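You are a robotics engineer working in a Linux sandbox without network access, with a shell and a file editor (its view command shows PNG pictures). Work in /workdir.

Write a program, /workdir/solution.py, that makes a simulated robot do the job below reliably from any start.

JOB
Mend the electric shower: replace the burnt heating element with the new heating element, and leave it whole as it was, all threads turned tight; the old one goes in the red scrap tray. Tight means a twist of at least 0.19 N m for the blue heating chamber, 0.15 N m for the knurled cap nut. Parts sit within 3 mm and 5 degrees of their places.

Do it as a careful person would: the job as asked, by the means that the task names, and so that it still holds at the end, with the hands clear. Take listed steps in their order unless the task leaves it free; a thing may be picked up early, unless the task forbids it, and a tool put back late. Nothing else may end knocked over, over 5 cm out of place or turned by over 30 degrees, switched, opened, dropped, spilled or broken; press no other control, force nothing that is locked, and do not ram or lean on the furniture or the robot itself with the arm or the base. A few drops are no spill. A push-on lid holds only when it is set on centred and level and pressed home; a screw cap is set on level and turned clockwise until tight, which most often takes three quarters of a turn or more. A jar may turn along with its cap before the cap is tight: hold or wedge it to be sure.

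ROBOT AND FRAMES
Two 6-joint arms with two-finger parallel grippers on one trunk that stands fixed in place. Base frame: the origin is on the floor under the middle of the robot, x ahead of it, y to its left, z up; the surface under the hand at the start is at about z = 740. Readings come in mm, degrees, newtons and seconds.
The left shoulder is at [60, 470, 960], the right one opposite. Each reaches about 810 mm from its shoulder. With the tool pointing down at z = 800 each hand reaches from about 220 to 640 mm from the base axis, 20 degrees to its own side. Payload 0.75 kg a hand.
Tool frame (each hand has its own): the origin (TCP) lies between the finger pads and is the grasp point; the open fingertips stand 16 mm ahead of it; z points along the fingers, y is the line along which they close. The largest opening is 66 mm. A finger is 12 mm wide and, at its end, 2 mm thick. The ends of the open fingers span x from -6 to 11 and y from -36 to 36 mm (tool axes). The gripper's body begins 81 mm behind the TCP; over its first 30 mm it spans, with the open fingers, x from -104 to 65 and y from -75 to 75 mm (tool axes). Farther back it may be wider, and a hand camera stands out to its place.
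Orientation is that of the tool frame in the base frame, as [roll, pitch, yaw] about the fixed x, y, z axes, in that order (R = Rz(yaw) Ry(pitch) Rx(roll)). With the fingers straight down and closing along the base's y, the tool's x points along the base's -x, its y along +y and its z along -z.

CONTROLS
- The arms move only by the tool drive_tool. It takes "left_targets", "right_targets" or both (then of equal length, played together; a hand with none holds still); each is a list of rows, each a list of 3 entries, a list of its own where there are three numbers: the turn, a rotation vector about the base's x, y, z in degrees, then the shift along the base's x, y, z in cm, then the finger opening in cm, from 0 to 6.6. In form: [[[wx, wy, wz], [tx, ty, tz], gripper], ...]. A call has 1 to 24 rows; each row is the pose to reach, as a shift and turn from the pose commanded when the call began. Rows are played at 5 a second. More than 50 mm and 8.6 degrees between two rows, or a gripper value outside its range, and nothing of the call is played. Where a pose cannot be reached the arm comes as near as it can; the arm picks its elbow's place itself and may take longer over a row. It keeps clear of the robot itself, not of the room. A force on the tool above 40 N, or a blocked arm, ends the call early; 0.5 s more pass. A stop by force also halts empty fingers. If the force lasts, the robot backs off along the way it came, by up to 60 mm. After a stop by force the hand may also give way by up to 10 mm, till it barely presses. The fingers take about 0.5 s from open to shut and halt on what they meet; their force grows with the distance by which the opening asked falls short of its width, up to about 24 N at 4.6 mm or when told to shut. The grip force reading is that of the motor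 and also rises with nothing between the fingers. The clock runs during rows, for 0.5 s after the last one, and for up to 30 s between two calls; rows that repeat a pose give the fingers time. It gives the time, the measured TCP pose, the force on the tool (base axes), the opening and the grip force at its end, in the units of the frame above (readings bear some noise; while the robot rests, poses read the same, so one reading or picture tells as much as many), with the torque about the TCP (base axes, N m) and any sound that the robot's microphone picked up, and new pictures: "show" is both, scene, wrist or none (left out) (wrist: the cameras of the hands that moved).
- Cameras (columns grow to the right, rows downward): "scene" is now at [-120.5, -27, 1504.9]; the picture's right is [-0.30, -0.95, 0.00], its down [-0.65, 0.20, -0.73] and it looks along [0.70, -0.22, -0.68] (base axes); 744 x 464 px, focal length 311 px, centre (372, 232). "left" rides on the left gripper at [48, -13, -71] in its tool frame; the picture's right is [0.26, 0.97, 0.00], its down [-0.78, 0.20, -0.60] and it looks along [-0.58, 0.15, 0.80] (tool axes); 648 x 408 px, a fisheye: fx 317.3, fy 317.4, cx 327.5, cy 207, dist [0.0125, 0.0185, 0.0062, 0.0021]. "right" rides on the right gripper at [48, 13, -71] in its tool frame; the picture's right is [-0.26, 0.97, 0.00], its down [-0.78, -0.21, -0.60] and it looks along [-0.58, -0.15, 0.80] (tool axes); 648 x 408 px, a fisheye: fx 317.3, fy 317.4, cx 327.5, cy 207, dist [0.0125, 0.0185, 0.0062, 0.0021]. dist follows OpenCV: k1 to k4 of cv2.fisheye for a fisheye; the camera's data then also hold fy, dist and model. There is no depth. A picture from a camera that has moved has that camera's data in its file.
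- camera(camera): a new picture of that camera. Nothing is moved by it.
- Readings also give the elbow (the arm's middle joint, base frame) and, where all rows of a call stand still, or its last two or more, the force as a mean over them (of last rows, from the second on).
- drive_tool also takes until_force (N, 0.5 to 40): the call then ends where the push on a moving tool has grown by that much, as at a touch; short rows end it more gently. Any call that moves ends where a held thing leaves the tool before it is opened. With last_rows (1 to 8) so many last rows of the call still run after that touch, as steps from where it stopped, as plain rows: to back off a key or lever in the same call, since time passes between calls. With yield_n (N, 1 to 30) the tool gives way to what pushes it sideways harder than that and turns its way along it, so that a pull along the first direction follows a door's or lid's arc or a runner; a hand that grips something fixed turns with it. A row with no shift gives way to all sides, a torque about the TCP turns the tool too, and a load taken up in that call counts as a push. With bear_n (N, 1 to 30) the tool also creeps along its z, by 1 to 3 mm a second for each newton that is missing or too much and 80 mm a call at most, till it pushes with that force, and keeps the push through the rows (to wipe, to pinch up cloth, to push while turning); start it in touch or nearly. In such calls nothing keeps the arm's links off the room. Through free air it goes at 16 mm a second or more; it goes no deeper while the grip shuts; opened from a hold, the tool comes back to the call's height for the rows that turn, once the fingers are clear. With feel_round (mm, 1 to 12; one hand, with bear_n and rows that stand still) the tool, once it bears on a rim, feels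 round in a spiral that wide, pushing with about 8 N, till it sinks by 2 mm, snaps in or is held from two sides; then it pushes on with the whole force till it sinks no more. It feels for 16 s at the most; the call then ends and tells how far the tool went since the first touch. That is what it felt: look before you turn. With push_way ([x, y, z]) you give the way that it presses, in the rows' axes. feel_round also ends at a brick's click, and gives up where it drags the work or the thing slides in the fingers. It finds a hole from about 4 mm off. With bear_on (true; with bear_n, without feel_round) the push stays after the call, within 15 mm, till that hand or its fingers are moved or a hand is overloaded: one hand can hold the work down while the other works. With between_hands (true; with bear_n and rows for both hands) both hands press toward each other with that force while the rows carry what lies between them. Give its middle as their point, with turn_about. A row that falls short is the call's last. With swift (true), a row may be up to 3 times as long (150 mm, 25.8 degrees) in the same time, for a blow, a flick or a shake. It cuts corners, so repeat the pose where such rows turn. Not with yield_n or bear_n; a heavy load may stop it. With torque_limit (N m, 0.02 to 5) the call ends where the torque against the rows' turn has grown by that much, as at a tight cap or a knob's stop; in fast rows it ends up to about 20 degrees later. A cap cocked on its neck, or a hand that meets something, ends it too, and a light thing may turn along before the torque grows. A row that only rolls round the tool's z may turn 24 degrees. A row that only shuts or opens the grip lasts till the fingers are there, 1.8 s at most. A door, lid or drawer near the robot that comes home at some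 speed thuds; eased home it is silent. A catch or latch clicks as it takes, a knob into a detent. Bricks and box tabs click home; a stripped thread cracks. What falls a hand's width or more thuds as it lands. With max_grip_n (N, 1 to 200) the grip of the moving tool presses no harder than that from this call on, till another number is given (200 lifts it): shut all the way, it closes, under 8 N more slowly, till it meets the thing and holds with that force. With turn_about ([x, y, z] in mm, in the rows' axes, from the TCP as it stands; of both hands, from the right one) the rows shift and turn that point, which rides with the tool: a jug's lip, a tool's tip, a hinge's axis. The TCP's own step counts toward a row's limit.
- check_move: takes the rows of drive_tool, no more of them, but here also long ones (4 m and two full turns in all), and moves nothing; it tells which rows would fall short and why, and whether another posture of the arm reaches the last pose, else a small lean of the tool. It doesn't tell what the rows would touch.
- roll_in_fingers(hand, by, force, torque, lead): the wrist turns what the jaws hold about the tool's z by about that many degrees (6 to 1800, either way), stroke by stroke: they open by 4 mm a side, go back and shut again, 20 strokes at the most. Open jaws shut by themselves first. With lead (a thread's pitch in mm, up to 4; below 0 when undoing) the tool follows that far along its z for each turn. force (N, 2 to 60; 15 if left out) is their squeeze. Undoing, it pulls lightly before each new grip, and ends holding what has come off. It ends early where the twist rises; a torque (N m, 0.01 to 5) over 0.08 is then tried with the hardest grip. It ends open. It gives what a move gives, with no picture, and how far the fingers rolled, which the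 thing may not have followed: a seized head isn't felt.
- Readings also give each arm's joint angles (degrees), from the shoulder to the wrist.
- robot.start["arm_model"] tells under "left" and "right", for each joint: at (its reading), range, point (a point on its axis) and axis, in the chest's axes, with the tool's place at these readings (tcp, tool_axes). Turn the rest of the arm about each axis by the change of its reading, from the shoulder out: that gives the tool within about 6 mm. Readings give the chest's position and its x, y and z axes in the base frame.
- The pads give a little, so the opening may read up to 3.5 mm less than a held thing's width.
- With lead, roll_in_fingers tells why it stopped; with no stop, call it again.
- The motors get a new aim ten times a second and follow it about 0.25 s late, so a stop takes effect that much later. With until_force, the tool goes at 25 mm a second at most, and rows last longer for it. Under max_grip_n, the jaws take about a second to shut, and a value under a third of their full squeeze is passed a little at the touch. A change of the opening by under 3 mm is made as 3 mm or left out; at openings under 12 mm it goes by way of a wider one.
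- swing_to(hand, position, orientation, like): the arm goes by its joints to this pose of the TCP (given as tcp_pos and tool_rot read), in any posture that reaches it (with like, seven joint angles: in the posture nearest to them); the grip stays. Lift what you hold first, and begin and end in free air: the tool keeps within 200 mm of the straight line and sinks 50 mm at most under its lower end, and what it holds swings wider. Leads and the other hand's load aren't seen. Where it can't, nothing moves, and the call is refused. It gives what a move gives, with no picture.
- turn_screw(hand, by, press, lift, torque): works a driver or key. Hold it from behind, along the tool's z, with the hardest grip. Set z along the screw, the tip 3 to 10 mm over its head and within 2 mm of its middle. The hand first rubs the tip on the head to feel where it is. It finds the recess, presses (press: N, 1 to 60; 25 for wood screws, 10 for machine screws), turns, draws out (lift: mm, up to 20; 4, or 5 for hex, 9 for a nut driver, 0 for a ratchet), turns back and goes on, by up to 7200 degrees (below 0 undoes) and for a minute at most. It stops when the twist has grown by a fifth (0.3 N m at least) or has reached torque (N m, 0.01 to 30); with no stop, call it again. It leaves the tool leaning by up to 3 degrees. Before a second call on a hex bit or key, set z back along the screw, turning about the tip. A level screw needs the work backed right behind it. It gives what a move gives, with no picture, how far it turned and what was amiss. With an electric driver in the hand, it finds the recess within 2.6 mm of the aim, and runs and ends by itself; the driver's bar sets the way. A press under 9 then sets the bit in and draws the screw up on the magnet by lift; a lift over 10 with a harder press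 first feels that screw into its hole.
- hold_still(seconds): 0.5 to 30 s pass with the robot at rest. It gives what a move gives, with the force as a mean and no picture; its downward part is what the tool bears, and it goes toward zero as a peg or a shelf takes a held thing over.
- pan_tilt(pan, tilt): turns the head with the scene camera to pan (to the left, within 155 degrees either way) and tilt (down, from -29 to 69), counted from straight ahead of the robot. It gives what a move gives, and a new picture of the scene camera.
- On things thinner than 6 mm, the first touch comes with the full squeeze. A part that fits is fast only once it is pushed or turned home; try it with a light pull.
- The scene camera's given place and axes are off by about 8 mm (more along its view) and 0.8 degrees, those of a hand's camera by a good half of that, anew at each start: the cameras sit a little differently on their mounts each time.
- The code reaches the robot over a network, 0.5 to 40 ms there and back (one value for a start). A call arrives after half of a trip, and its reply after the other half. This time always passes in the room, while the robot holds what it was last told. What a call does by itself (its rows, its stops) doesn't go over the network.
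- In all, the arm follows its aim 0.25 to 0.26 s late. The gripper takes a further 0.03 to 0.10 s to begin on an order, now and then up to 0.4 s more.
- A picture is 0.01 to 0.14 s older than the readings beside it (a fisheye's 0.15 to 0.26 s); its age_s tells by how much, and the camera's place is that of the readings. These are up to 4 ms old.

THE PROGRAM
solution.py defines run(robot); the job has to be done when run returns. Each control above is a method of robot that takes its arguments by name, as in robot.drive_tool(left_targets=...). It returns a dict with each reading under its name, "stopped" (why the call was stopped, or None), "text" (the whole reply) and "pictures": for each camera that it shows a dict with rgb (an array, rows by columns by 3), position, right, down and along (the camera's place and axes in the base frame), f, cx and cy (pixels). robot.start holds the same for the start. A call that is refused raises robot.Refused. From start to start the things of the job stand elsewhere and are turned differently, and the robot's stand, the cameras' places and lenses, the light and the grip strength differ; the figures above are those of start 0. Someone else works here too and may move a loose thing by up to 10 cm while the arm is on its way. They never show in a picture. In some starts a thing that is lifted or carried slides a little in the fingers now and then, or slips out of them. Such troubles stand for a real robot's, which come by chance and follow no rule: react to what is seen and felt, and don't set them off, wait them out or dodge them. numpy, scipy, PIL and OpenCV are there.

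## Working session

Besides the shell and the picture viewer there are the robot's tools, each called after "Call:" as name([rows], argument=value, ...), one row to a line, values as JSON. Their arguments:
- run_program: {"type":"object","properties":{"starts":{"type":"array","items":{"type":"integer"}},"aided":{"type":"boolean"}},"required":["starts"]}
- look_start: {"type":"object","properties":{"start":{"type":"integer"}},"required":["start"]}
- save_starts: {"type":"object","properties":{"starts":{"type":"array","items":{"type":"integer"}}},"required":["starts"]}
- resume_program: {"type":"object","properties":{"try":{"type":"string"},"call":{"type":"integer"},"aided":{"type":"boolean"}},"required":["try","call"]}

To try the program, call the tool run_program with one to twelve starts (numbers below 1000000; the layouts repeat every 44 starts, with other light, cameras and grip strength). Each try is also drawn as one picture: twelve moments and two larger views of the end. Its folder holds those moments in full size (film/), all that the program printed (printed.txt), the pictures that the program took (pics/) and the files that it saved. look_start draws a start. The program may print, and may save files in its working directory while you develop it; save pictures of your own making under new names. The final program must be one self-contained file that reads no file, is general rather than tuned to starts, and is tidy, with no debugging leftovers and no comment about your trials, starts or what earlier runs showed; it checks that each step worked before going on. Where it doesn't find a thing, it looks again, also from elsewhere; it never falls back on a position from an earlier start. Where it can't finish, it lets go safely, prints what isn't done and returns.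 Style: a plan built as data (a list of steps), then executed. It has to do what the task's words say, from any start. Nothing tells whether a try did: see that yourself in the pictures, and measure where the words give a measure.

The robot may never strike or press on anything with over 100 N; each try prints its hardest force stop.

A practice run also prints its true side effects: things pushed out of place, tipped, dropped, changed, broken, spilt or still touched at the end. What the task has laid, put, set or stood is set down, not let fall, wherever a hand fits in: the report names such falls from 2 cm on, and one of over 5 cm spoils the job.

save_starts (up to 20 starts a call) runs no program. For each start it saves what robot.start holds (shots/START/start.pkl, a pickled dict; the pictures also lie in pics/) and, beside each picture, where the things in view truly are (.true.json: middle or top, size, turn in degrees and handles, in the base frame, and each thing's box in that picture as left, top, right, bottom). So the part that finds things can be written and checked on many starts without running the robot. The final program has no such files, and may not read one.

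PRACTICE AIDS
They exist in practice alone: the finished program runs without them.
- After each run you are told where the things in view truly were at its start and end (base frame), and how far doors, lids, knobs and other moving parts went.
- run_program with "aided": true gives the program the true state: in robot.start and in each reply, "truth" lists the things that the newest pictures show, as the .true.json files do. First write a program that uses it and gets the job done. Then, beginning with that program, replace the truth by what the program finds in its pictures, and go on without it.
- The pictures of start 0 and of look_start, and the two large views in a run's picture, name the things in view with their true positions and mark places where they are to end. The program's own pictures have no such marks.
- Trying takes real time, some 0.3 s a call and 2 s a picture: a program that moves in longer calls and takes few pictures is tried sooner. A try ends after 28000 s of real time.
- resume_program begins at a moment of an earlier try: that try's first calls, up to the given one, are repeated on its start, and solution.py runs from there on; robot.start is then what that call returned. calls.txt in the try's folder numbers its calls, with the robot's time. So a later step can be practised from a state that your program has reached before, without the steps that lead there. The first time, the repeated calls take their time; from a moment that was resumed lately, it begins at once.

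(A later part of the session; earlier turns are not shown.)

View /workdir/m.png

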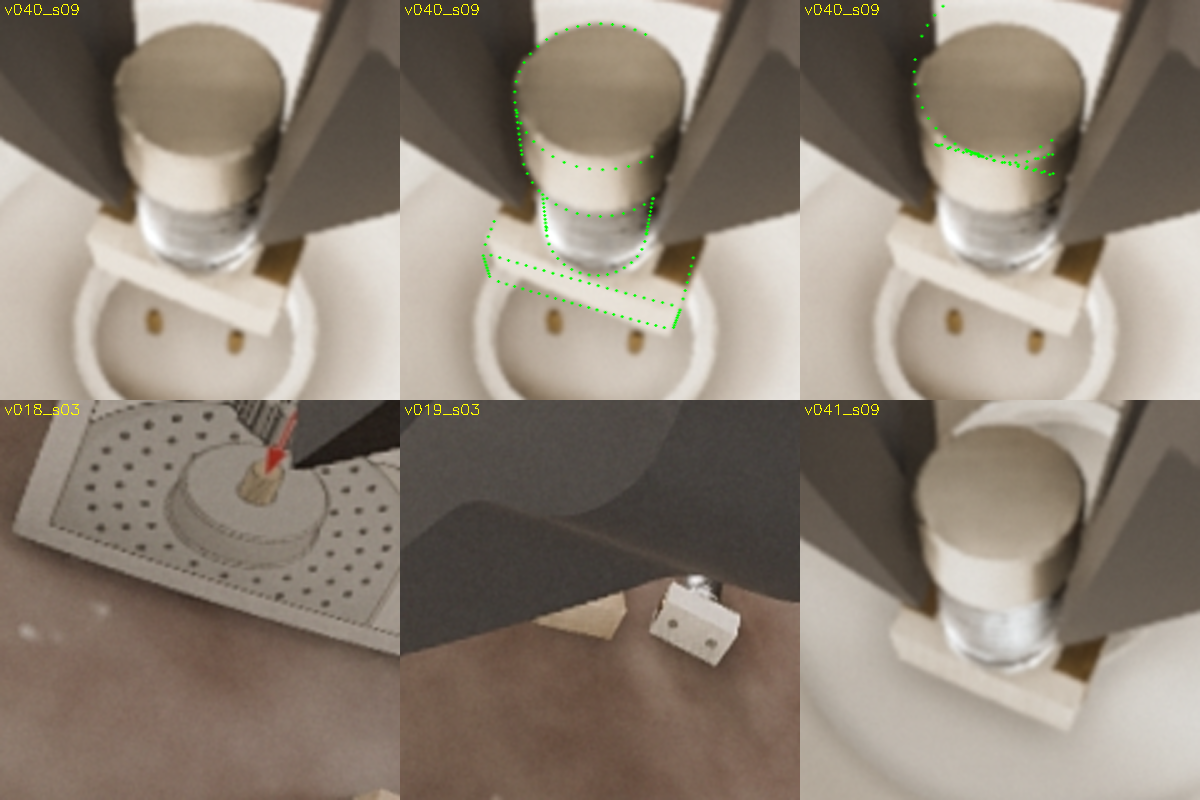

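```bash
cd /workdir && ls && wc -l src/* && cat mk.sh && cat src/a_geom.py src/d_shapes.py
```

```text
e1.py
e2.py
e3.py
e4.py
ed.py
ex2.py
ex3.py
inj.py
lg.sh
m.png
m0.png
m1.png
m2.png
mk.sh
o1.txt
o2.txt
old
pics
pp.py
runs
shots
solution.py
src
start0
t1.py
t10.py
t11.py
t12.py
t13.py
t14.py
t15.py
t16.py
t17.py
t18.py
t2.py
t3.py
t5.py
t6.py
t7.py
t8.py
t9.py
t_scene.py
tools.py
tr.sh
  158 src/a_geom.py
  308 src/b_arm.py
   84 src/c_plate.py
  150 src/d_shapes.py
   73 src/dbg.py
  214 src/e_bench.py
  194 src/f_parts.py
  430 src/g_hands.py
  385 src/h_job.py
 1996 total
#!/bin/bash
# mk.sh [state file to resume from]
cat src/[a-z]_*.py src/dbg.py > solution.py
[ -n "$1" ] && echo "RESUME = '/workdir/$1'" >> solution.py
python3 -c "import ast;ast.parse(open('solution.py').read())"
from collections import namedtuple
from functools import cached_property, lru_cache
from itertools import product

import cv2
import numpy as np
from numpy.linalg import inv, norm
from scipy import ndimage
from scipy.optimize import least_squares
from scipy.spatial import cKDTree
from scipy.spatial.distance import cdist
from scipy.spatial.transform import Rotation

UP = np.array([0.0, 0.0, 1.0])
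DOWN = np.diag([-1.0, 1.0, -1.0])


class Trouble(Exception):
    """A step did not work."""


# ---------------------------------------------------------------- geometry (mm, degrees)

def turn(vector):
    return Rotation.from_rotvec(np.array(vector, float), degrees=True).as_matrix()


def turn_of(matrix):
    return Rotation.from_matrix(matrix).as_rotvec(degrees=True)


def rot_y(angle):
    c, s = np.cos(np.radians(angle)), np.sin(np.radians(angle))
    return np.array([[c, 0, s], [0, 1.0, 0], [-s, 0, c]])


def rot_z(angle):
    c, s = np.cos(np.radians(angle)), np.sin(np.radians(angle))
    return np.array([[c, -s, 0], [s, c, 0], [0, 0, 1.0]])


def frame(rotation=np.eye(3), place=(0, 0, 0)):
    pose = np.eye(4)
    pose[:3, :3], pose[:3, 3] = rotation, place
    return pose


def frame_of(six):
    return frame(turn(six[3:6]), six[:3])


def six_of(pose):
    return np.r_[pose[:3, 3], turn_of(pose[:3, :3])]


def carry(pose, points):
    return np.asarray(points, float) @ pose[:3, :3].T + pose[:3, 3]


def shifted(pose, shift):
    return frame(pose[:3, :3], pose[:3, 3] + shift)


def raised(pose, height):
    return shifted(pose, height * UP)


def gap(pose, goal):
    """Shift and turn from one pose to another, in base axes."""
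    return np.r_[goal[:3, 3] - pose[:3, 3], turn_of(goal[:3, :3] @ pose[:3, :3].T)]


def heading(vector):
    return np.degrees(np.arctan2(vector[1], vector[0]))


def wrap(angle, period=360.0):
    return (angle + period / 2) % period - period / 2


def unit(vector):
    return np.asarray(vector, float) / norm(vector)


def level(angle):
    return rot_z(angle)[:, 0]


def aim(place, yaw, lean=0.0, roll=0.0):
    """Tool pose at a place: pointing down, leaning toward a heading, rolled about its own axis."""
    return frame(rot_z(yaw) @ rot_y(-lean) @ rot_z(roll) @ DOWN, place)


def slope(pose):
    """Angle between a pose's z and the vertical line."""
    return np.degrees(np.arccos(min(1.0, abs(pose[2, 2]))))


# ---------------------------------------------------------------- pictures

class View:
    """A picture with its lens and the best known pose of its camera."""

    def __init__(self, picture, pose=None):
        self.rgb = picture["rgb"]
        self.focal = np.array([picture["f"], picture.get("fy", picture["f"])])
        self.centre = np.array([picture["cx"], picture["cy"]])
        self.dist = picture.get("dist")
        u, _, v = np.linalg.svd(np.c_[picture["right"], picture["down"], picture["along"]])
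        self.given = frame(u @ v, picture["position"])
        self.pose = self.given if pose is None else pose
        self.arm = self.joints = self.tool = self.width = None

    @cached_property
    def tones(self):
        return cv2.GaussianBlur(np.log(self.rgb.astype(np.float32) + 25), (0, 0), 0.8)

    def bend(self, angle):
        k, square = self.dist, angle * angle
        return angle * (1 + square * (k[0] + square * (k[1] + square * (k[2] + square * k[3]))))

    def pixels(self, points, pose=None):
        pose = self.pose if pose is None else pose
        local = (np.asarray(points, float) - pose[:3, 3]) @ pose[:3, :3]
        if self.dist is None:
            return local[..., :2] / np.maximum(local[..., 2:], 1.0) * self.focal + self.centre
        side = np.hypot(local[..., 0], local[..., 1]) + 1e-9
        scale = self.bend(np.arctan2(side, local[..., 2])) / side
        return local[..., :2] * scale[..., None] * self.focal + self.centre

    def rays(self, pixels):
        flat = (np.asarray(pixels, float) - self.centre) / self.focal
        side = norm(flat, axis=-1, keepdims=True) + 1e-9
        if self.dist is None:
            angle = np.arctan(side)
        else:
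            angles = np.linspace(0, 1.6, 801)
            angle = np.interp(side, self.bend(angles), angles)
        return np.concatenate([flat / side * np.sin(angle), np.cos(angle)], -1) @ self.pose[:3, :3].T

    def on_plane(self, pixels, plane):
        """Where the rays of some pixels meet the xy plane of a pose, in its axes."""
        rays, eye = self.rays(pixels) @ plane[:3, :3], carry(inv(plane), self.pose[:3, 3])
        return (eye - rays * eye[2] / np.minimum(rays[..., 2:], -1e-3))[..., :2]

    def shows(self, pixels, margin=2):
        rows, columns = self.rgb.shape[:2]
        return ((pixels >= margin) & (pixels <= np.array([columns, rows]) - 1 - margin)).all(-1)


def sample(image, pixels):
    """Image values at an array of pixel places."""
    flat = np.asarray(pixels, np.float32).reshape(-1, 2)
    padded = np.resize(np.clip(flat, -9, 9999), (-(-len(flat) // 1024), 1024, 2))
    values = cv2.remap(image, padded, None, cv2.INTER_LINEAR, borderMode=cv2.BORDER_REPLICATE)
    return values.reshape((-1,) + image.shape[2:])[:len(flat)].reshape(np.shape(pixels)[:-1] + image.shape[2:])


# ---------------------------------------------------------------- shapes and their outlines

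# A shape is a stack of layers over its foot: (radius or half length, half width or 0 if round, from, to).
BASE = ((75.0, 75.0, 0.0, 14.0), (53.0, 0, 14.0, 34.0), (59.5, 0, 40.0, 80.0))
HOLLOW = ((50.0, 0, 36.0, 200.0), (52.5, 0, 64.0, 200.0))
SOCKET = ((21.0, 0, 40.0, 57.0),)
ELEMENT = ((14.1, 8.1, 0.0, 11.0), (7.0, 0, 11.0, 35.0), (8.9, 0, 35.0, 46.0))
CHAMBER = ((27.6, 0, 0.0, 53.0), (4.8, 0, 53.0, 80.3))
PLATE = ((60.0, 0, 0.0, 18.0), (47.0, 0, 18.0, 25.0), (21.8, 0, 25.0, 37.0))
NUT = ((18.0, 0, 0.0, 19.0),)
NUT_RIM = ((16.1, 0, 17.0, 17.0),)
NUT_BAND = ((4.8, 0, 0.0, 0.0), (17.6, 0, 0.0, 15.5))
TRAY = ((60.0, 42.5, 0.0, 24.0),)
TRAY_RIM = ((59.5, 42.0, 24.0, 24.0),)
TRAY_HOLLOW = ((56.0, 38.5, -50.0, 200.0),)
TRAY_FLOOR = 4.0


def distance_to(shape, points):
    """Lower bound of the distance from points (in its frame) to a shape; below 0 inside."""
    x, y, z = np.moveaxis(points, -1, 0)
    round_ = np.hypot(x, y)
    return np.min([np.maximum(np.maximum(np.abs(x) - a, np.abs(y) - b) if b else round_ - a,
                              np.maximum(low - z, z - high)) for a, b, low, high in shape], axis=0)


def rims(shape, count=12):
    """Points round both ends of each layer of a shape."""
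    angles = (np.arange(count) + 0.5) * 2 * np.pi / count
    circle = np.c_[np.cos(angles), np.sin(angles)]
    square = np.clip(1.5 * circle, -1, 1)
    return np.array([np.c_[square * [a, b] if b else circle * a, np.full(count, height)]
                     for a, b, low, high in shape for height in (low, high)]).reshape(-1, 3)


def within_fingers(points, width):
    x, y, back = points[..., 0], np.abs(points[..., 1]) - width / 2, FINGER_END + 1 - points[..., 2]
    low, high, thick = finger_section(back)
    return (back > 0) & (y > 0.5) & (y < thick + 1) & (x > low - 1) & (x < high + 2)


def outline(shape, view, pose, spacing=1.3):
    """Points and directions (in the part's frame) of the edges that a view shows of a part."""
    eye = carry(inv(pose), view.pose[:3, 3])
    points, ways = [], []

    def add_line(start, end):
        count = max(2, int(norm(np.subtract(end, start)) / spacing))
        points.append(np.linspace(start, end, count + 2)[1:-1])
        ways.append(np.tile(unit(np.subtract(end, start)), (count, 1)))

    for a, b, low, high in shape:
        if b:
            corners = [(a, b), (-a, b), (-a, -b), (a, -b)]
            for corner, following in zip(corners, corners[1:] + corners[:1]):
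                for height in {low, high}:
                    add_line((*corner, height), (*following, height))
        else:
            angles = np.linspace(0, 2 * np.pi, int(min(6.5 * a / spacing, 90)), endpoint=False)
            for height in {low, high}:
                points.append(np.c_[a * np.cos(angles), a * np.sin(angles), np.full(len(angles), height)])
                ways.append(np.c_[-np.sin(angles), np.cos(angles), 0 * angles])
            spread = np.degrees(np.arccos(min(1.0, a / max(norm(eye[:2]), 1e-6))))
            corners = [a * level(heading(eye) + side * spread)[:2] for side in (-1, 1) if spread]
        for corner in corners if high > low else ():
            add_line((*corner, low), (*corner, high))
    points, ways = np.concatenate(points), np.concatenate(ways)
    sight = (eye - points) / norm(eye - points, axis=1, keepdims=True)
    along = points[:, None] + sight[:, None] * np.geomspace(0.5, 140, 40)[:, None]
    hidden = (distance_to(shape, along) < -0.08).any(1)
    if view.tool is not None:
        lengths = np.linspace(20, 112, 36)[:, None]
        along = eye - sight[:, None] * np.minimum(lengths, norm(eye - points, axis=1)[:, None, None])
        hidden |= within_fingers(carry(inv(view.tool) @ pose, along), view.width).any(1)
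    shown = ~hidden & view.shows(view.pixels(carry(pose, points)), 6)
    return points[shown], ways[shown]


def drawn(view, pose, points, ways):
    """Pixels of edge points, and the direction across the edge at each."""
    pixels = view.pixels(carry(pose, points))
    along = view.pixels(carry(pose, points + 0.3 * ways)) - pixels
    return pixels, along[:, ::-1] * [1, -1] / (norm(along, axis=1, keepdims=True) + 1e-9)


def search_outline(view, shape, guesses, reach, step=1.5):
    """Slide each guessed pose over its level to where its outline lies best on edges; the best come first."""
    blur = max(0.3, 0.6 * step * view.focal[0] / norm(guesses[0][:3, 3] - view.pose[:3, 3]))
    smooth = cv2.GaussianBlur(view.tones, (0, 0), blur)
    by_row, by_column = (2.5 * np.hypot(blur, 0.8) * change for change in np.gradient(smooth, axis=(0, 1)))
    steps = np.arange(-reach, reach + 0.01, step)
    shifts = np.array([(x, y, 0) for x in steps for y in steps if np.hypot(x, y) <= reach + step / 2])
    results = []
    for pose in guesses:
        points, ways = outline(shape, view, pose, 2 * step)
        if len(points) < 10:
            continue
        across = drawn(view, pose, points, ways)[1].astype(np.float32)[:, :, None]
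        pixels = view.pixels(carry(pose, points) + shifts[:, None])
        right, down = sample(by_column, pixels), sample(by_row, pixels)
        crossing = norm(right * across[:, 0] + down * across[:, 1], axis=-1)
        running = norm(down * across[:, 0] - right * across[:, 1], axis=-1)
        score = (np.sqrt(np.clip(crossing - running, 0, 0.6)) * view.shows(pixels)).mean(1)
        results.append((score.max(), shifted(pose, shifts[score.argmax()])))
    return [pose for _, pose in sorted(results, key=lambda result: -result[0])]


def edges_near(view, pixels, across, reach):
    """The likeliest edge within reach of each pixel, seen across the expected one, and how clear it is."""
    steps = np.arange(-reach, reach + 0.01, 0.25)
    places = pixels[:, None] + across[:, None] * steps[:, None]
    change = sample(view.tones, places + 0.6 * across[:, None]) - sample(view.tones, places - 0.6 * across[:, None])
    strength = norm(change, axis=-1)
    peaks = strength * (strength == ndimage.maximum_filter1d(strength, 5, axis=1))
    peaks[:, [0, -1]] = 0
    best = np.arange(len(pixels)), (np.sqrt(peaks) * np.exp(-(steps / reach) ** 2)).argmax(1)
    return places[best], np.minimum(peaks[best] / 0.12, 1)


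def fit_outline(views, shape, pose, play, reaches=(7, 4, 2.5, 2)):
    """Move a part's pose, by about `play` along and about each base axis, onto the edges of some pictures.

    Gives the share of the outline that lies on an edge, and the pose."""
    middle, six = carry(pose, [0, 0, shape[-1][3] * 0.7]), np.zeros(6)
    play = np.maximum(play, 1e-3)

    def moved(values):
        return frame(turn(values[3:]) @ pose[:3, :3], middle + values[:3] + turn(values[3:]) @ (pose[:3, 3] - middle))

    def misses(values):
        now = moved(values)
        return np.concatenate([((view.pixels(carry(now, points)) - found) * across).sum(1)
                               for view, points, across, found, _ in matches])

    def misfit(scaled):
        miss = misses(scaled * play)
        return np.r_[weight * miss / np.sqrt(1 + (miss / (0.3 * reach)) ** 2), 2 * scaled]

    for reach in reaches:
        matches = []
        for view in views:
            points, ways = outline(shape, view, moved(six))
            if len(points) < 20:
                return 0.0, pose
            pixels, across = drawn(view, moved(six), points, ways)
            matches.append((view, points, across, *edges_near(view, pixels, across, reach)))
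        weight = np.concatenate([match[-1] for match in matches])
        six = least_squares(misfit, six / play, max_nfev=15).x * play
    return float(np.mean((np.abs(misses(six)) < 1.0) & (weight > 0.3))), moved(six)
```

```bash
cd /workdir && cat src/e_bench.py src/f_parts.py
```

```text
# ---------------------------------------------------------------- the bench, as the head camera shows it

CELL = 2.0
CORNER = np.array([120.0, -600.0])
CELLS = CORNER + CELL * np.moveaxis(np.mgrid[:380, :720], 0, -1)
PLATFORM = ((182.0, 800.0, 0.0, 848.0),)
PLATFORM_TOP = ((180.0, 800.0, 830.0, 840.0),)
RED = np.array([1.0, -1.7, 0.7], np.float32)


def on_cells(height):
    return np.dstack([CELLS, np.full(CELLS.shape[:2], height)])


def plan_view(view, height):
    """A picture's tones laid out on a level, and where it shows that level at all."""
    pixels = view.pixels(on_cells(height))
    return sample(view.tones, pixels), view.shows(pixels)


def cell_of(points):
    index = np.round((np.asarray(points)[..., :2] - CORNER) / CELL).astype(int)
    return tuple(np.moveaxis(np.clip(index, 0, np.array(CELLS.shape[:2]) - 1), -1, 0))


def depth_of(mask):
    """How far each cell lies inside a mask."""
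    return CELL * np.minimum(cv2.distanceTransform(mask.astype(np.uint8), cv2.DIST_L2, 5), 999)


def mean_over(image, inner, outer, shift=(0, 0)):
    """Mean of a plan view over a ring round each cell."""
    half = int(outer / CELL) + 1
    radii = CELL * np.hypot(*np.mgrid[-half:half + 1, -half:half + 1])
    ring = ((radii >= inner) & (radii <= outer)).astype(np.float32)
    means = cv2.filter2D(image.astype(np.float32), -1, ring / ring.sum())
    return np.roll(means, np.round(-np.array(shift) / CELL).astype(int), (0, 1))


def peaks_of(score, least, apart):
    """Places of the local maxima of a plan view, the highest first."""
    tops = (score == ndimage.maximum_filter(score, int(apart / CELL))) & (score > least)
    places = CELLS[tops][np.argsort(-score[tops])]
    return places[[(norm(places[:i] - place, axis=1) > apart / 2).all() for i, place in enumerate(places)]]


def find_shower(view):
    """Pose of the shower's board: a light plate over a dark base, on a square board."""
    light, shown = plan_view(view, HOLES_HIGH - 3)
    light, low = light.mean(2), plan_view(view, BENCH + 22)[0].mean(2)
    plate = mean_over(light, 25, 52)
    spread = np.sqrt(np.maximum(mean_over(light ** 2, 25, 52) - plate ** 2, 0))
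    base = np.mean([mean_over(low, 0, 3, 53 * level(angle)[:2]) for angle in range(150, 211, 15)], axis=0)
    within_reach = (norm(CELLS - shoulder("left")[:2], axis=2) < 660) & (CELLS[..., 0] > 220) & (depth_of(shown) > 70)
    score = (plate - 0.5 * base - 2 * spread - 0.5 * mean_over(light, 66, 78)) * within_reach
    shape = BASE + ((60.0, 0, 81.0, 99.0),)
    fits = [fit_outline([view], shape, search_outline(view, shape, [frame(rot_z(yaw), np.r_[place, BENCH])
                                                                  for yaw in range(0, 90, 6)], 12, 2.5)[0],
                        [4, 4, 0, 0, 0, 4], (2.5, 2, 1.5)) for place in peaks_of(score, 0.1, 80)[:3]]
    quality, pose = max(fits, key=lambda fit: fit[0], default=(0, None))
    print("shower", [(round(q, 2), p[:2, 3], round(float(score[cell_of(p[:, 3])]), 2)) for q, p in fits])  # DEBUG
    return pose if quality > 0.5 else None


def is_red(tones):
    return (tones @ RED > 0.17) & (tones[..., 0] - tones[..., 1] > 0.24)


def find_tray(view):
    """Pose of the red tray, or None. Black (the robot) counts neither for it nor against it."""
    tones, shown = plan_view(view, BENCH + 14)
    known = shown & (tones.mean(2) > 4.25)
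    red = is_red(tones) & shown
    votes = np.where(red, 1.0, -1.0 * known).astype(np.float32)
    offsets = CELL * np.moveaxis(np.mgrid[-45:46, -45:46], 0, -1)
    best = (-1.0, None)
    for yaw in range(0, 180, 5):
        outside = (np.abs(offsets @ rot_z(yaw)[:2, :2]) - TRAY[0][:2]).max(-1)
        inside, round_ = (outside < 0).astype(np.float32), ((outside > 3) & (outside < 12)).astype(np.float32)
        score = (cv2.filter2D(votes, -1, inside) - cv2.filter2D(red.astype(np.float32), -1, round_)) / inside.sum()
        if score.max() > best[0]:
            best = (score.max(), frame(rot_z(yaw), np.r_[CELLS.reshape(-1, 2)[score.argmax()], BENCH]))
    print("tray", round(float(best[0]), 2), best[1][:2, 3], heading(best[1][:, 0]))  # DEBUG
    if best[0] < 0.3:
        return None
    guesses = [best[1] @ frame(rot_z(yaw)) for yaw in (0, -3, 3, -6, 6)]
    return (search_outline(view, TRAY_RIM, guesses, 16, 2) + guesses)[0]


def sight_tray(view, pose):
    """Pose of the tray as a hand's camera shows its rim, or None."""
    for reach, yaws in ((30, (0, -4, 4)), (105, range(-24, 25, 4))):
        for guess in search_outline(view, TRAY_RIM, [pose @ frame(rot_z(yaw)) for yaw in yaws], reach, 2.5)[:2]:
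            quality, seen = fit_outline([view], TRAY_RIM, guess, [4, 4, 1, 0.3, 0.3, 4])
            floor = view.pixels(carry(seen, rims([(35, 20, 14, 14)])))
            print("   tray rim", round(quality, 2), desc(seen), is_red(sample(view.tones, floor)).mean())  # DEBUG
            if quality > 0.6 and is_red(sample(view.tones, floor)).mean() > 0.3:
                return frame(rot_z(heading(seen[:, 0])), np.r_[seen[:2, 3], BENCH])
    return None


class Thing:
    def __init__(self, name, shape, pose=None, hollow=None):
        self.name, self.shape, self.pose, self.hollow = name, shape, pose, hollow

    def distance(self, points):
        local = (points - self.pose[:3, 3]) @ self.pose[:3, :3]
        outside = distance_to(self.shape, local)
        return np.maximum(outside, -distance_to(self.hollow, local)) if self.hollow else outside

    def shadow(self, view):
        """The cells of the bench that it hides from a camera."""
        mask, eye = np.zeros(CELLS.shape[:2], np.uint8), view.pose[:3, 3]
        for layer in self.shape:
            rays = carry(self.pose, rims([layer], 24)) - eye
            corners = (eye + rays * (BENCH - eye[2]) / rays[:, 2:])[:, :2]
            cv2.fillConvexPoly(mask, cv2.convexHull(np.round((corners - CORNER) / CELL).astype(np.int32)[:, ::-1]), 1)
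        return mask > 0


class Bench:
    """Known things with their shapes, and a map of what is bare bench and what may stand on the rest."""

    def __init__(self, things):
        self.things = things + [Thing("platform", PLATFORM, np.eye(4))]
        self.first_view = self.view = self.tones = self.bare = self.odd = self.hidden = self.ground = None
        self.heights = np.zeros(CELLS.shape[:2])

    def standing(self, but=()):
        return [thing for thing in self.things if thing.pose is not None and thing not in but]

    def read(self, view):
        """Sort the cells into bare, hidden by known things, and odd; odd ones get a cautious height."""
        self.view, self.first_view = view, self.first_view or view
        tones, shown = plan_view(view, BENCH)
        things = np.any([thing.shadow(view) for thing in self.standing()[:-1]], axis=0)
        away, platform = depth_of(~things), Thing("", PLATFORM_TOP, np.eye(4)).shadow(view)
        self.hidden = (away < 7) | platform
        near = (away > 10) & (away < 40) & shown & ~self.hidden
        near &= tones @ RED > np.percentile(tones[near] @ RED, 30)
        self.tones = tones = tones - np.median(tones[near], axis=0)
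        light = tones.mean(2)
        edge = norm(np.hypot(*np.gradient(tones, axis=(0, 1))), axis=2) > 0.075
        plain = ((np.abs(tones @ RED) < 0.045) & (np.abs(tones[..., 1] - tones[..., 2]) < 0.07)
                 & (light > -0.7) & (light < 0.35) & ~edge & shown & ~self.hidden)
        labels, count = ndimage.label(~plain & ~self.hidden)
        area, edges = (np.bincount(labels.ravel(), weights) * CELL ** 2 for weights in (None, edge.ravel()))
        plain |= ((area < 5000) & (edges < 300))[labels] & (labels > 0)
        labels, count = ndimage.label(depth_of(plain) > 3)
        touching = np.bincount(labels[near], minlength=count + 1) > 30
        self.bare = depth_of(~(touching[labels] & (labels > 0))) < 5
        self.odd = ~self.bare & ~self.hidden
        self.ground = self.bare | (self.hidden & ~platform & (depth_of(~self.odd) > 12))
        self.heights = self.heights_of(depth_of(depth_of(self.odd) <= 3) < 5, self.bare | things, view.pose[:3, 3])

    def heights_of(self, solid, bench, eye):
        """A thing on the bench is no taller than the patch that it hides from the camera allows."""
        def seen_at(height):
            return cell_of(eye[:2] + (CELLS - eye[:2]) * (eye[2] - BENCH) / (eye[2] - BENCH - height))

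        rising = solid & np.any([bench[seen_at(-depth)] for depth in np.geomspace(10, 1000, 20)], axis=0)
        heights = 15.0 * rising
        for height in range(10, 261, 10):
            rising = rising & solid[seen_at(height)]
            heights += 10 * rising
        least = solid * np.minimum(15 + 1.5 * depth_of(~self.bare), 55)
        return np.max([heights, least, ndimage.maximum_filter(heights, 13) - 80], axis=0)

    def room(self, points, but=()):
        """Distance from each point to the nearest thing."""
        height = self.heights[cell_of(points)]
        return np.min([np.where(height > 0, 0.7 * (points[:, 2] - BENCH - height), 99)]
                      + [thing.distance(points) for thing in self.standing(but)], 0)

    def explain(self, place, radius):
        """An odd patch has turned out to be a known thing."""
        self.read(self.view)
        self.heights[norm(CELLS - place[:2], axis=2) < radius] = 0

    def shun(self, place):
        """A place that looked bare has turned out to be no bench."""
        self.ground[norm(CELLS - place[:2], axis=2) < 50] = False

    def spots(self, radius, near, but):
        """Costs and places of the free spots for a thing of this radius; roomy ones near a place are cheap."""
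        depth = depth_of(np.pad(self.ground, 1))[1:-1, 1:-1]
        places = on_cells(BENCH)[::6, ::6][depth[::6, ::6] > radius]
        room = np.min([depth[cell_of(places)]]
                      + [self.room(places + height * UP, but) for height in (5, 50)], axis=0) - radius
        costs = norm(places - near, axis=1) / 15 + 0.7 * np.maximum(0, 40 - room)
        return costs[room > 8], places[room > 8]

    def patches(self, part, near):
        """Where odd patches suggest a part, the likeliest first; for a lost one, only those that are new."""
        odd, radius, eye = self.odd, max(part.radius, part.length / 2), self.view.pose[:3, 3]
        if part.last_seen is not None:
            change = self.view.tones - self.first_view.tones
            odd = odd & (norm(sample(change - np.median(change, (0, 1)), self.view.pixels(on_cells(BENCH))), axis=2) > 0.15)
        amount = mean_over(odd, 0, radius)
        places = peaks_of(amount - mean_over(odd, radius + 4, radius + 12), 0.12, 2 * radius)
        cells = cell_of(places)
        off_tone = mean_over(self.tones * odd[..., None], 0, radius)[cells] / amount[cells][:, None] - part.tone
        costs = (norm(off_tone, axis=1) + 4 * np.abs(off_tone @ RED) + norm(places - near[:2], axis=1) / 500
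                 - mean_over(self.bare, radius + 6, radius + 20)[cells])
        print("patches", [(p, round(float(c), 2), t) for c, p, t in sorted(zip(costs, places, off_tone), key=lambda x: x[0])[:3]])  # DEBUG
        places = places + (eye[:2] - places) * part.half_high / (eye[2] - BENCH)
        return [np.r_[places[i], BENCH] for i in np.argsort(costs) if costs[i] < 0.8]

    def blind_spots(self, near):
        """Places that known things hide from the head camera, the nearest to a place first."""
        places = on_cells(BENCH)[::25, ::25][(self.hidden & (depth_of(~self.bare) < 70))[::25, ::25]]
        return sorted(places[self.room(places + 20 * UP) > 3], key=lambda place: norm(place - near))


# ---------------------------------------------------------------- the parts and the ways to grip them

# The tool's pose in the part's frame, and the part's in the tool's once the fingers have shut and swung it into line.
# A low grip is taken with the finger ends on the bench.
Grip = namedtuple("Grip", "cost tool hold opening width low")
STANDING, LYING, UPSIDE_DOWN = np.eye(3), rot_y(90), rot_y(180)
LIKELY, SURE = 0.42, 0.56  # shares of an outline that lie on edges


class Part(Thing):
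    """A part of the shower. Heights count from its foot, but `seat` is that foot's height over the bench.

    Coming down, it meets its counterpart `meets` over the seat. The fingers take it at the height `waist`,
    where it is `width` wide, with the TCP `back` behind that. `tone` is its colour against the bench's."""

    rests = (STANDING,)
    yaws, spins, rolls = (0,), range(0, 360, 15), (0,)
    tilts, lifts = (25, 45, 65, 90), (0, -11, 11)
    leans, off_centre = (0, 15, 30, 45), 0.0
    pitch = turns = 0

    def __init__(self, name, shape, tone):
        super().__init__(name, shape)
        self.tone, self.length = np.array(tone), shape[-1][3]
        self.radius = max(np.hypot(a, b) for a, b, _, _ in shape)
        self.half_high = min(self.radius, self.length / 2)
        self.bulk = np.vstack([rims(shape), rims(shape, 6) * [0.5, 0.5, 1]])
        self.grip, self.opening = self.waist + self.back, min(self.width + 20, OPEN)
        self.yaw, self.fitted, self.hold, self.last_seen = 0.0, False, None, None

    @property
    def lying(self):
        return abs(self.pose[2, 2]) < 0.5

    def middle(self, pose=None):
        return carry(self.pose if pose is None else pose, [0, 0, self.length / 2])

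    def lose(self, pose=None):
        self.last_seen, self.pose, self.fitted = self.middle(pose), None, False

    def centred(self, axes, middle):
        return frame(axes, middle - axes[:, 2] * self.length / 2)

    def swung(self, yaw):
        """Its pose, turned about the vertical through its middle."""
        return self.centred(rot_z(yaw) @ self.pose[:3, :3], self.middle())

    def rested(self, axes, place):
        """Its pose with these axes when it rests on a level, its middle over a place on that level."""
        pose = self.centred(axes, place)
        return raised(pose, place[2] - carry(pose, rims(self.shape, 24))[:, 2].min())

    def attitude(self, standing, hold):
        """Of the ways to stand, or to lie, the one in which the hand that holds it points down best."""
        def awkward(axes):
            tool = axes @ hold[:3, :3].T
            return tool[2, 2] + abs(tool[2, 1])

        lying = [axes @ rot_z(spin) for axes in self.rests if abs(axes[2, 2]) < 0.5 for spin in self.spins]
        return STANDING if standing or not lying else min(lying, key=awkward)

    # ---- seeing it

    def rest_poses(self, place):
        return [self.rested(rot_z(yaw) @ axes, place) for axes in self.rests
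                for yaw in (self.yaws if abs(axes[2, 2]) > 0.9 else range(0, 360, 12))]

    def tumbled_poses(self, middle):
        attitudes = [rot_z(yaw) @ axes for axes in self.rests if abs(axes[2, 2]) > 0.9 for yaw in self.yaws]
        attitudes += [rot_z(yaw) @ rot_y(tilt) @ rot_z(roll)
                      for tilt in self.tilts for yaw in range(0, 360, 20) for roll in self.rolls]
        return [self.centred(axes, middle + lift * UP) for axes in attitudes for lift in self.lifts]

    def edges(self, pose):
        return self.shape

    def plausible(self, view, pose):
        return True

    def sight(self, views, guesses, reach, play, least=LIKELY):
        """The pose near one of the guesses that some views bear out best, with that guess; or (None, None)."""
        fits = []
        for tilt in sorted({round(guess[2, 2], 1) for guess in guesses}):
            alike = [guess for guess in guesses if round(guess[2, 2], 1) == tilt]
            edges = self.edges(alike[0])
            for view in views:
                near = search_outline(view, edges, alike, reach, 1.5 if reach < 40 else 2.5) if reach else alike
                fits += [fit_outline(views, edges, guess, play) + (guess,) for guess in near[:4]]
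        fits = sorted((fit for fit in fits if self.plausible(views[0], fit[1])), key=lambda fit: -fit[0])
        print("   sight", self.name, [(round(fit[0], 2), round(float(fit[1][2, 2]), 2)) for fit in fits[:5]], desc(fits[0][1] if fits else None))  # DEBUG
        return fits[0][1:] if fits and fits[0][0] > least else (None, None)

    def sight_at_rest(self, view, guesses, reach, tilt, least=LIKELY):
        """The pose of a part that rests: its attitude is that of a guess, turned about the vertical."""
        pose, guess = self.sight([view], guesses, reach, [3, 3, 1 + 2 * tilt, tilt, tilt, 8], least)
        if pose is None:
            return None
        return self.centred(rot_z(turn_of(pose[:3, :3] @ guess[:3, :3].T)[2]) @ guess[:3, :3], self.middle(pose))

    # ---- gripping it

    def grips(self, leans=(0,)):
        """Grips across its waist from all sides, the tool leaning so far from its axis."""
        tools = [(0.35 * lean + 3 * self.off_centre * abs(level(yaw)[0]),
                  aim([0, 0, self.waist], yaw, lean) @ frame(place=(-2.5 if lean else -self.off_centre, 0, -self.back)))
                 for lean in leans for yaw in range(0, 360, 15)]
        return [Grip(cost, tool, inv(tool), self.opening, self.width, False) for cost, tool in tools]

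    def raising_grips(self):
        """The grips by which it can be stood up."""
        return self.grips(self.leans)

    def flat_grips(self):
        """The grips by which it can be laid down."""
        return self.grips((70, 90, 110, 135)) if len(self.rests) > 1 else []


class Nut(Part):
    seat, meets, waist, back, width = 118, 10, 10, 9.5, 34
    pitch, turns, tight = 1.5, 6, 0.28
    rests, tilts = (STANDING, LYING, UPSIDE_DOWN), (20, 40)

    def edges(self, pose):
        return NUT_RIM if pose[2, 2] > 0.8 else NUT_BAND

    def plausible(self, view, pose):
        """Brass shows in its middle only when it is upside down."""
        if abs(pose[2, 2]) < 0.8:
            return True
        top = self.length * (pose[2, 2] > 0)
        hole, face = (np.median(sample(view.tones, view.pixels(carry(pose, rims([(radius, 0, top, top)])))) @ [1, 0, -1])
                      for radius in (2.5, 11))
        return (hole > face + 0.2) == (pose[2, 2] < 0)


class Plate(Part):
    seat, meets, waist, back, width = 81, 27, 32, 10, 42
    tilts, lifts, leans = (20, 40, 55), (0, 22), (0, 10, 20)
    holes = frame(place=(0, 0, 24.0))

    def sight(self, views, guesses, reach, play, least=LIKELY):
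        """The plate is known by its holes, which repeat every 60 degrees."""
        for view in views:
            dots = dark_dots(view.rgb)
            for guess in guesses:
                holes = find_plate(view, dots, guess @ self.holes, reach + 10)
                if holes is not None:
                    yaw = heading(holes[:3, :3].T @ guess[:3, 0])
                    pose = holes @ frame(rot_z(yaw - wrap(yaw, 60))) @ inv(self.holes)
                    print("   sight", self.name, desc(pose))  # DEBUG
                    return pose, guess
        return None, None

    def sight_at_rest(self, view, guesses, reach, tilt, least=LIKELY):
        """Its holes show a tilt well enough to keep it."""
        pose = self.sight([view], guesses, reach, None)[0]
        return frame(rot_z(heading(pose[:, 0])), pose[:3, 3]) if pose is not None and slope(pose) < 3 else pose


class Chamber(Part):
    seat, meets, waist, back, width = 48, 9, 40, 8, 54
    pitch, turns, tight = 3, 2, 0.32
    rests = (STANDING, LYING)


class Element(Part):
    seat, meets, waist, back, width = 48, 9, 40.5, 2.5, 17
    rests = (rot_y(88.7) @ rot_z(90), STANDING, rot_y(96.4))
    yaws, spins, rolls = range(0, 180, 12), (0, 180), (0, 90)
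    off_centre = 2.0

    def low_grip(self, cost, at, opening, width, lean, side=0, roll=0, swing=0):
        """Grip of the lying part at a point of its axis, the tool leaning toward its foot unless swung round."""
        point, tools = carry(self.pose, [0, 0, at]), []
        for yaw in heading(-self.pose[:, 2]) + np.array([swing, swing - wrap(swing, 90)]):
            axes = turn(side * level(yaw)) @ aim(point, yaw, lean, roll)[:3, :3]
            tool = frame(axes, point - 2.5 * axes[:, 0])
            sunk = carry(self.pose, self.bulk)[:, 2].min() - carry(tool, hand_points(opening)[:8, :3])[:, 2].min()
            tools.append(inv(self.pose) @ shifted(tool, axes[:, 2] * sunk / axes[2, 2]))
        return Grip(cost + 0.8 * abs(side) + 1.5 * abs(wrap(swing, 90)), tools[0], inv(tools[1]), opening, width, True)

    def raising_grips(self):
        """When it lies: at the knob and half way round, so that the other half stands it up."""
        if not self.lying:
            return self.grips(self.leans)
        return [self.low_grip(0.4 * (45 - lean), self.waist, 38.0, 17, lean) for lean in (45, 41)]

    def flat_grips(self):
        """Across the coil, or end to end."""
        leans = [(lean, roll) for lean in (0, -15, 15, -30, 30, -40, 40) for roll in (0, 180) if self.lying]
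        return ([self.low_grip(0.3 * abs(lean) + (36 - opening) / 2, 27 + 0.14 * abs(lean), opening, 16, lean, side, roll, swing)
                 for lean, roll in leans for side in (0, -12, 12, -24, 24)
                 for opening, swing in ((36.0, 0), (26.0, 0), (32.0, -15), (32.0, 15))]
                + [self.low_grip(0.3 * abs(lean) + 10, 23, OPEN, 45, lean, 0, roll, 90) for lean, roll in leans])
```

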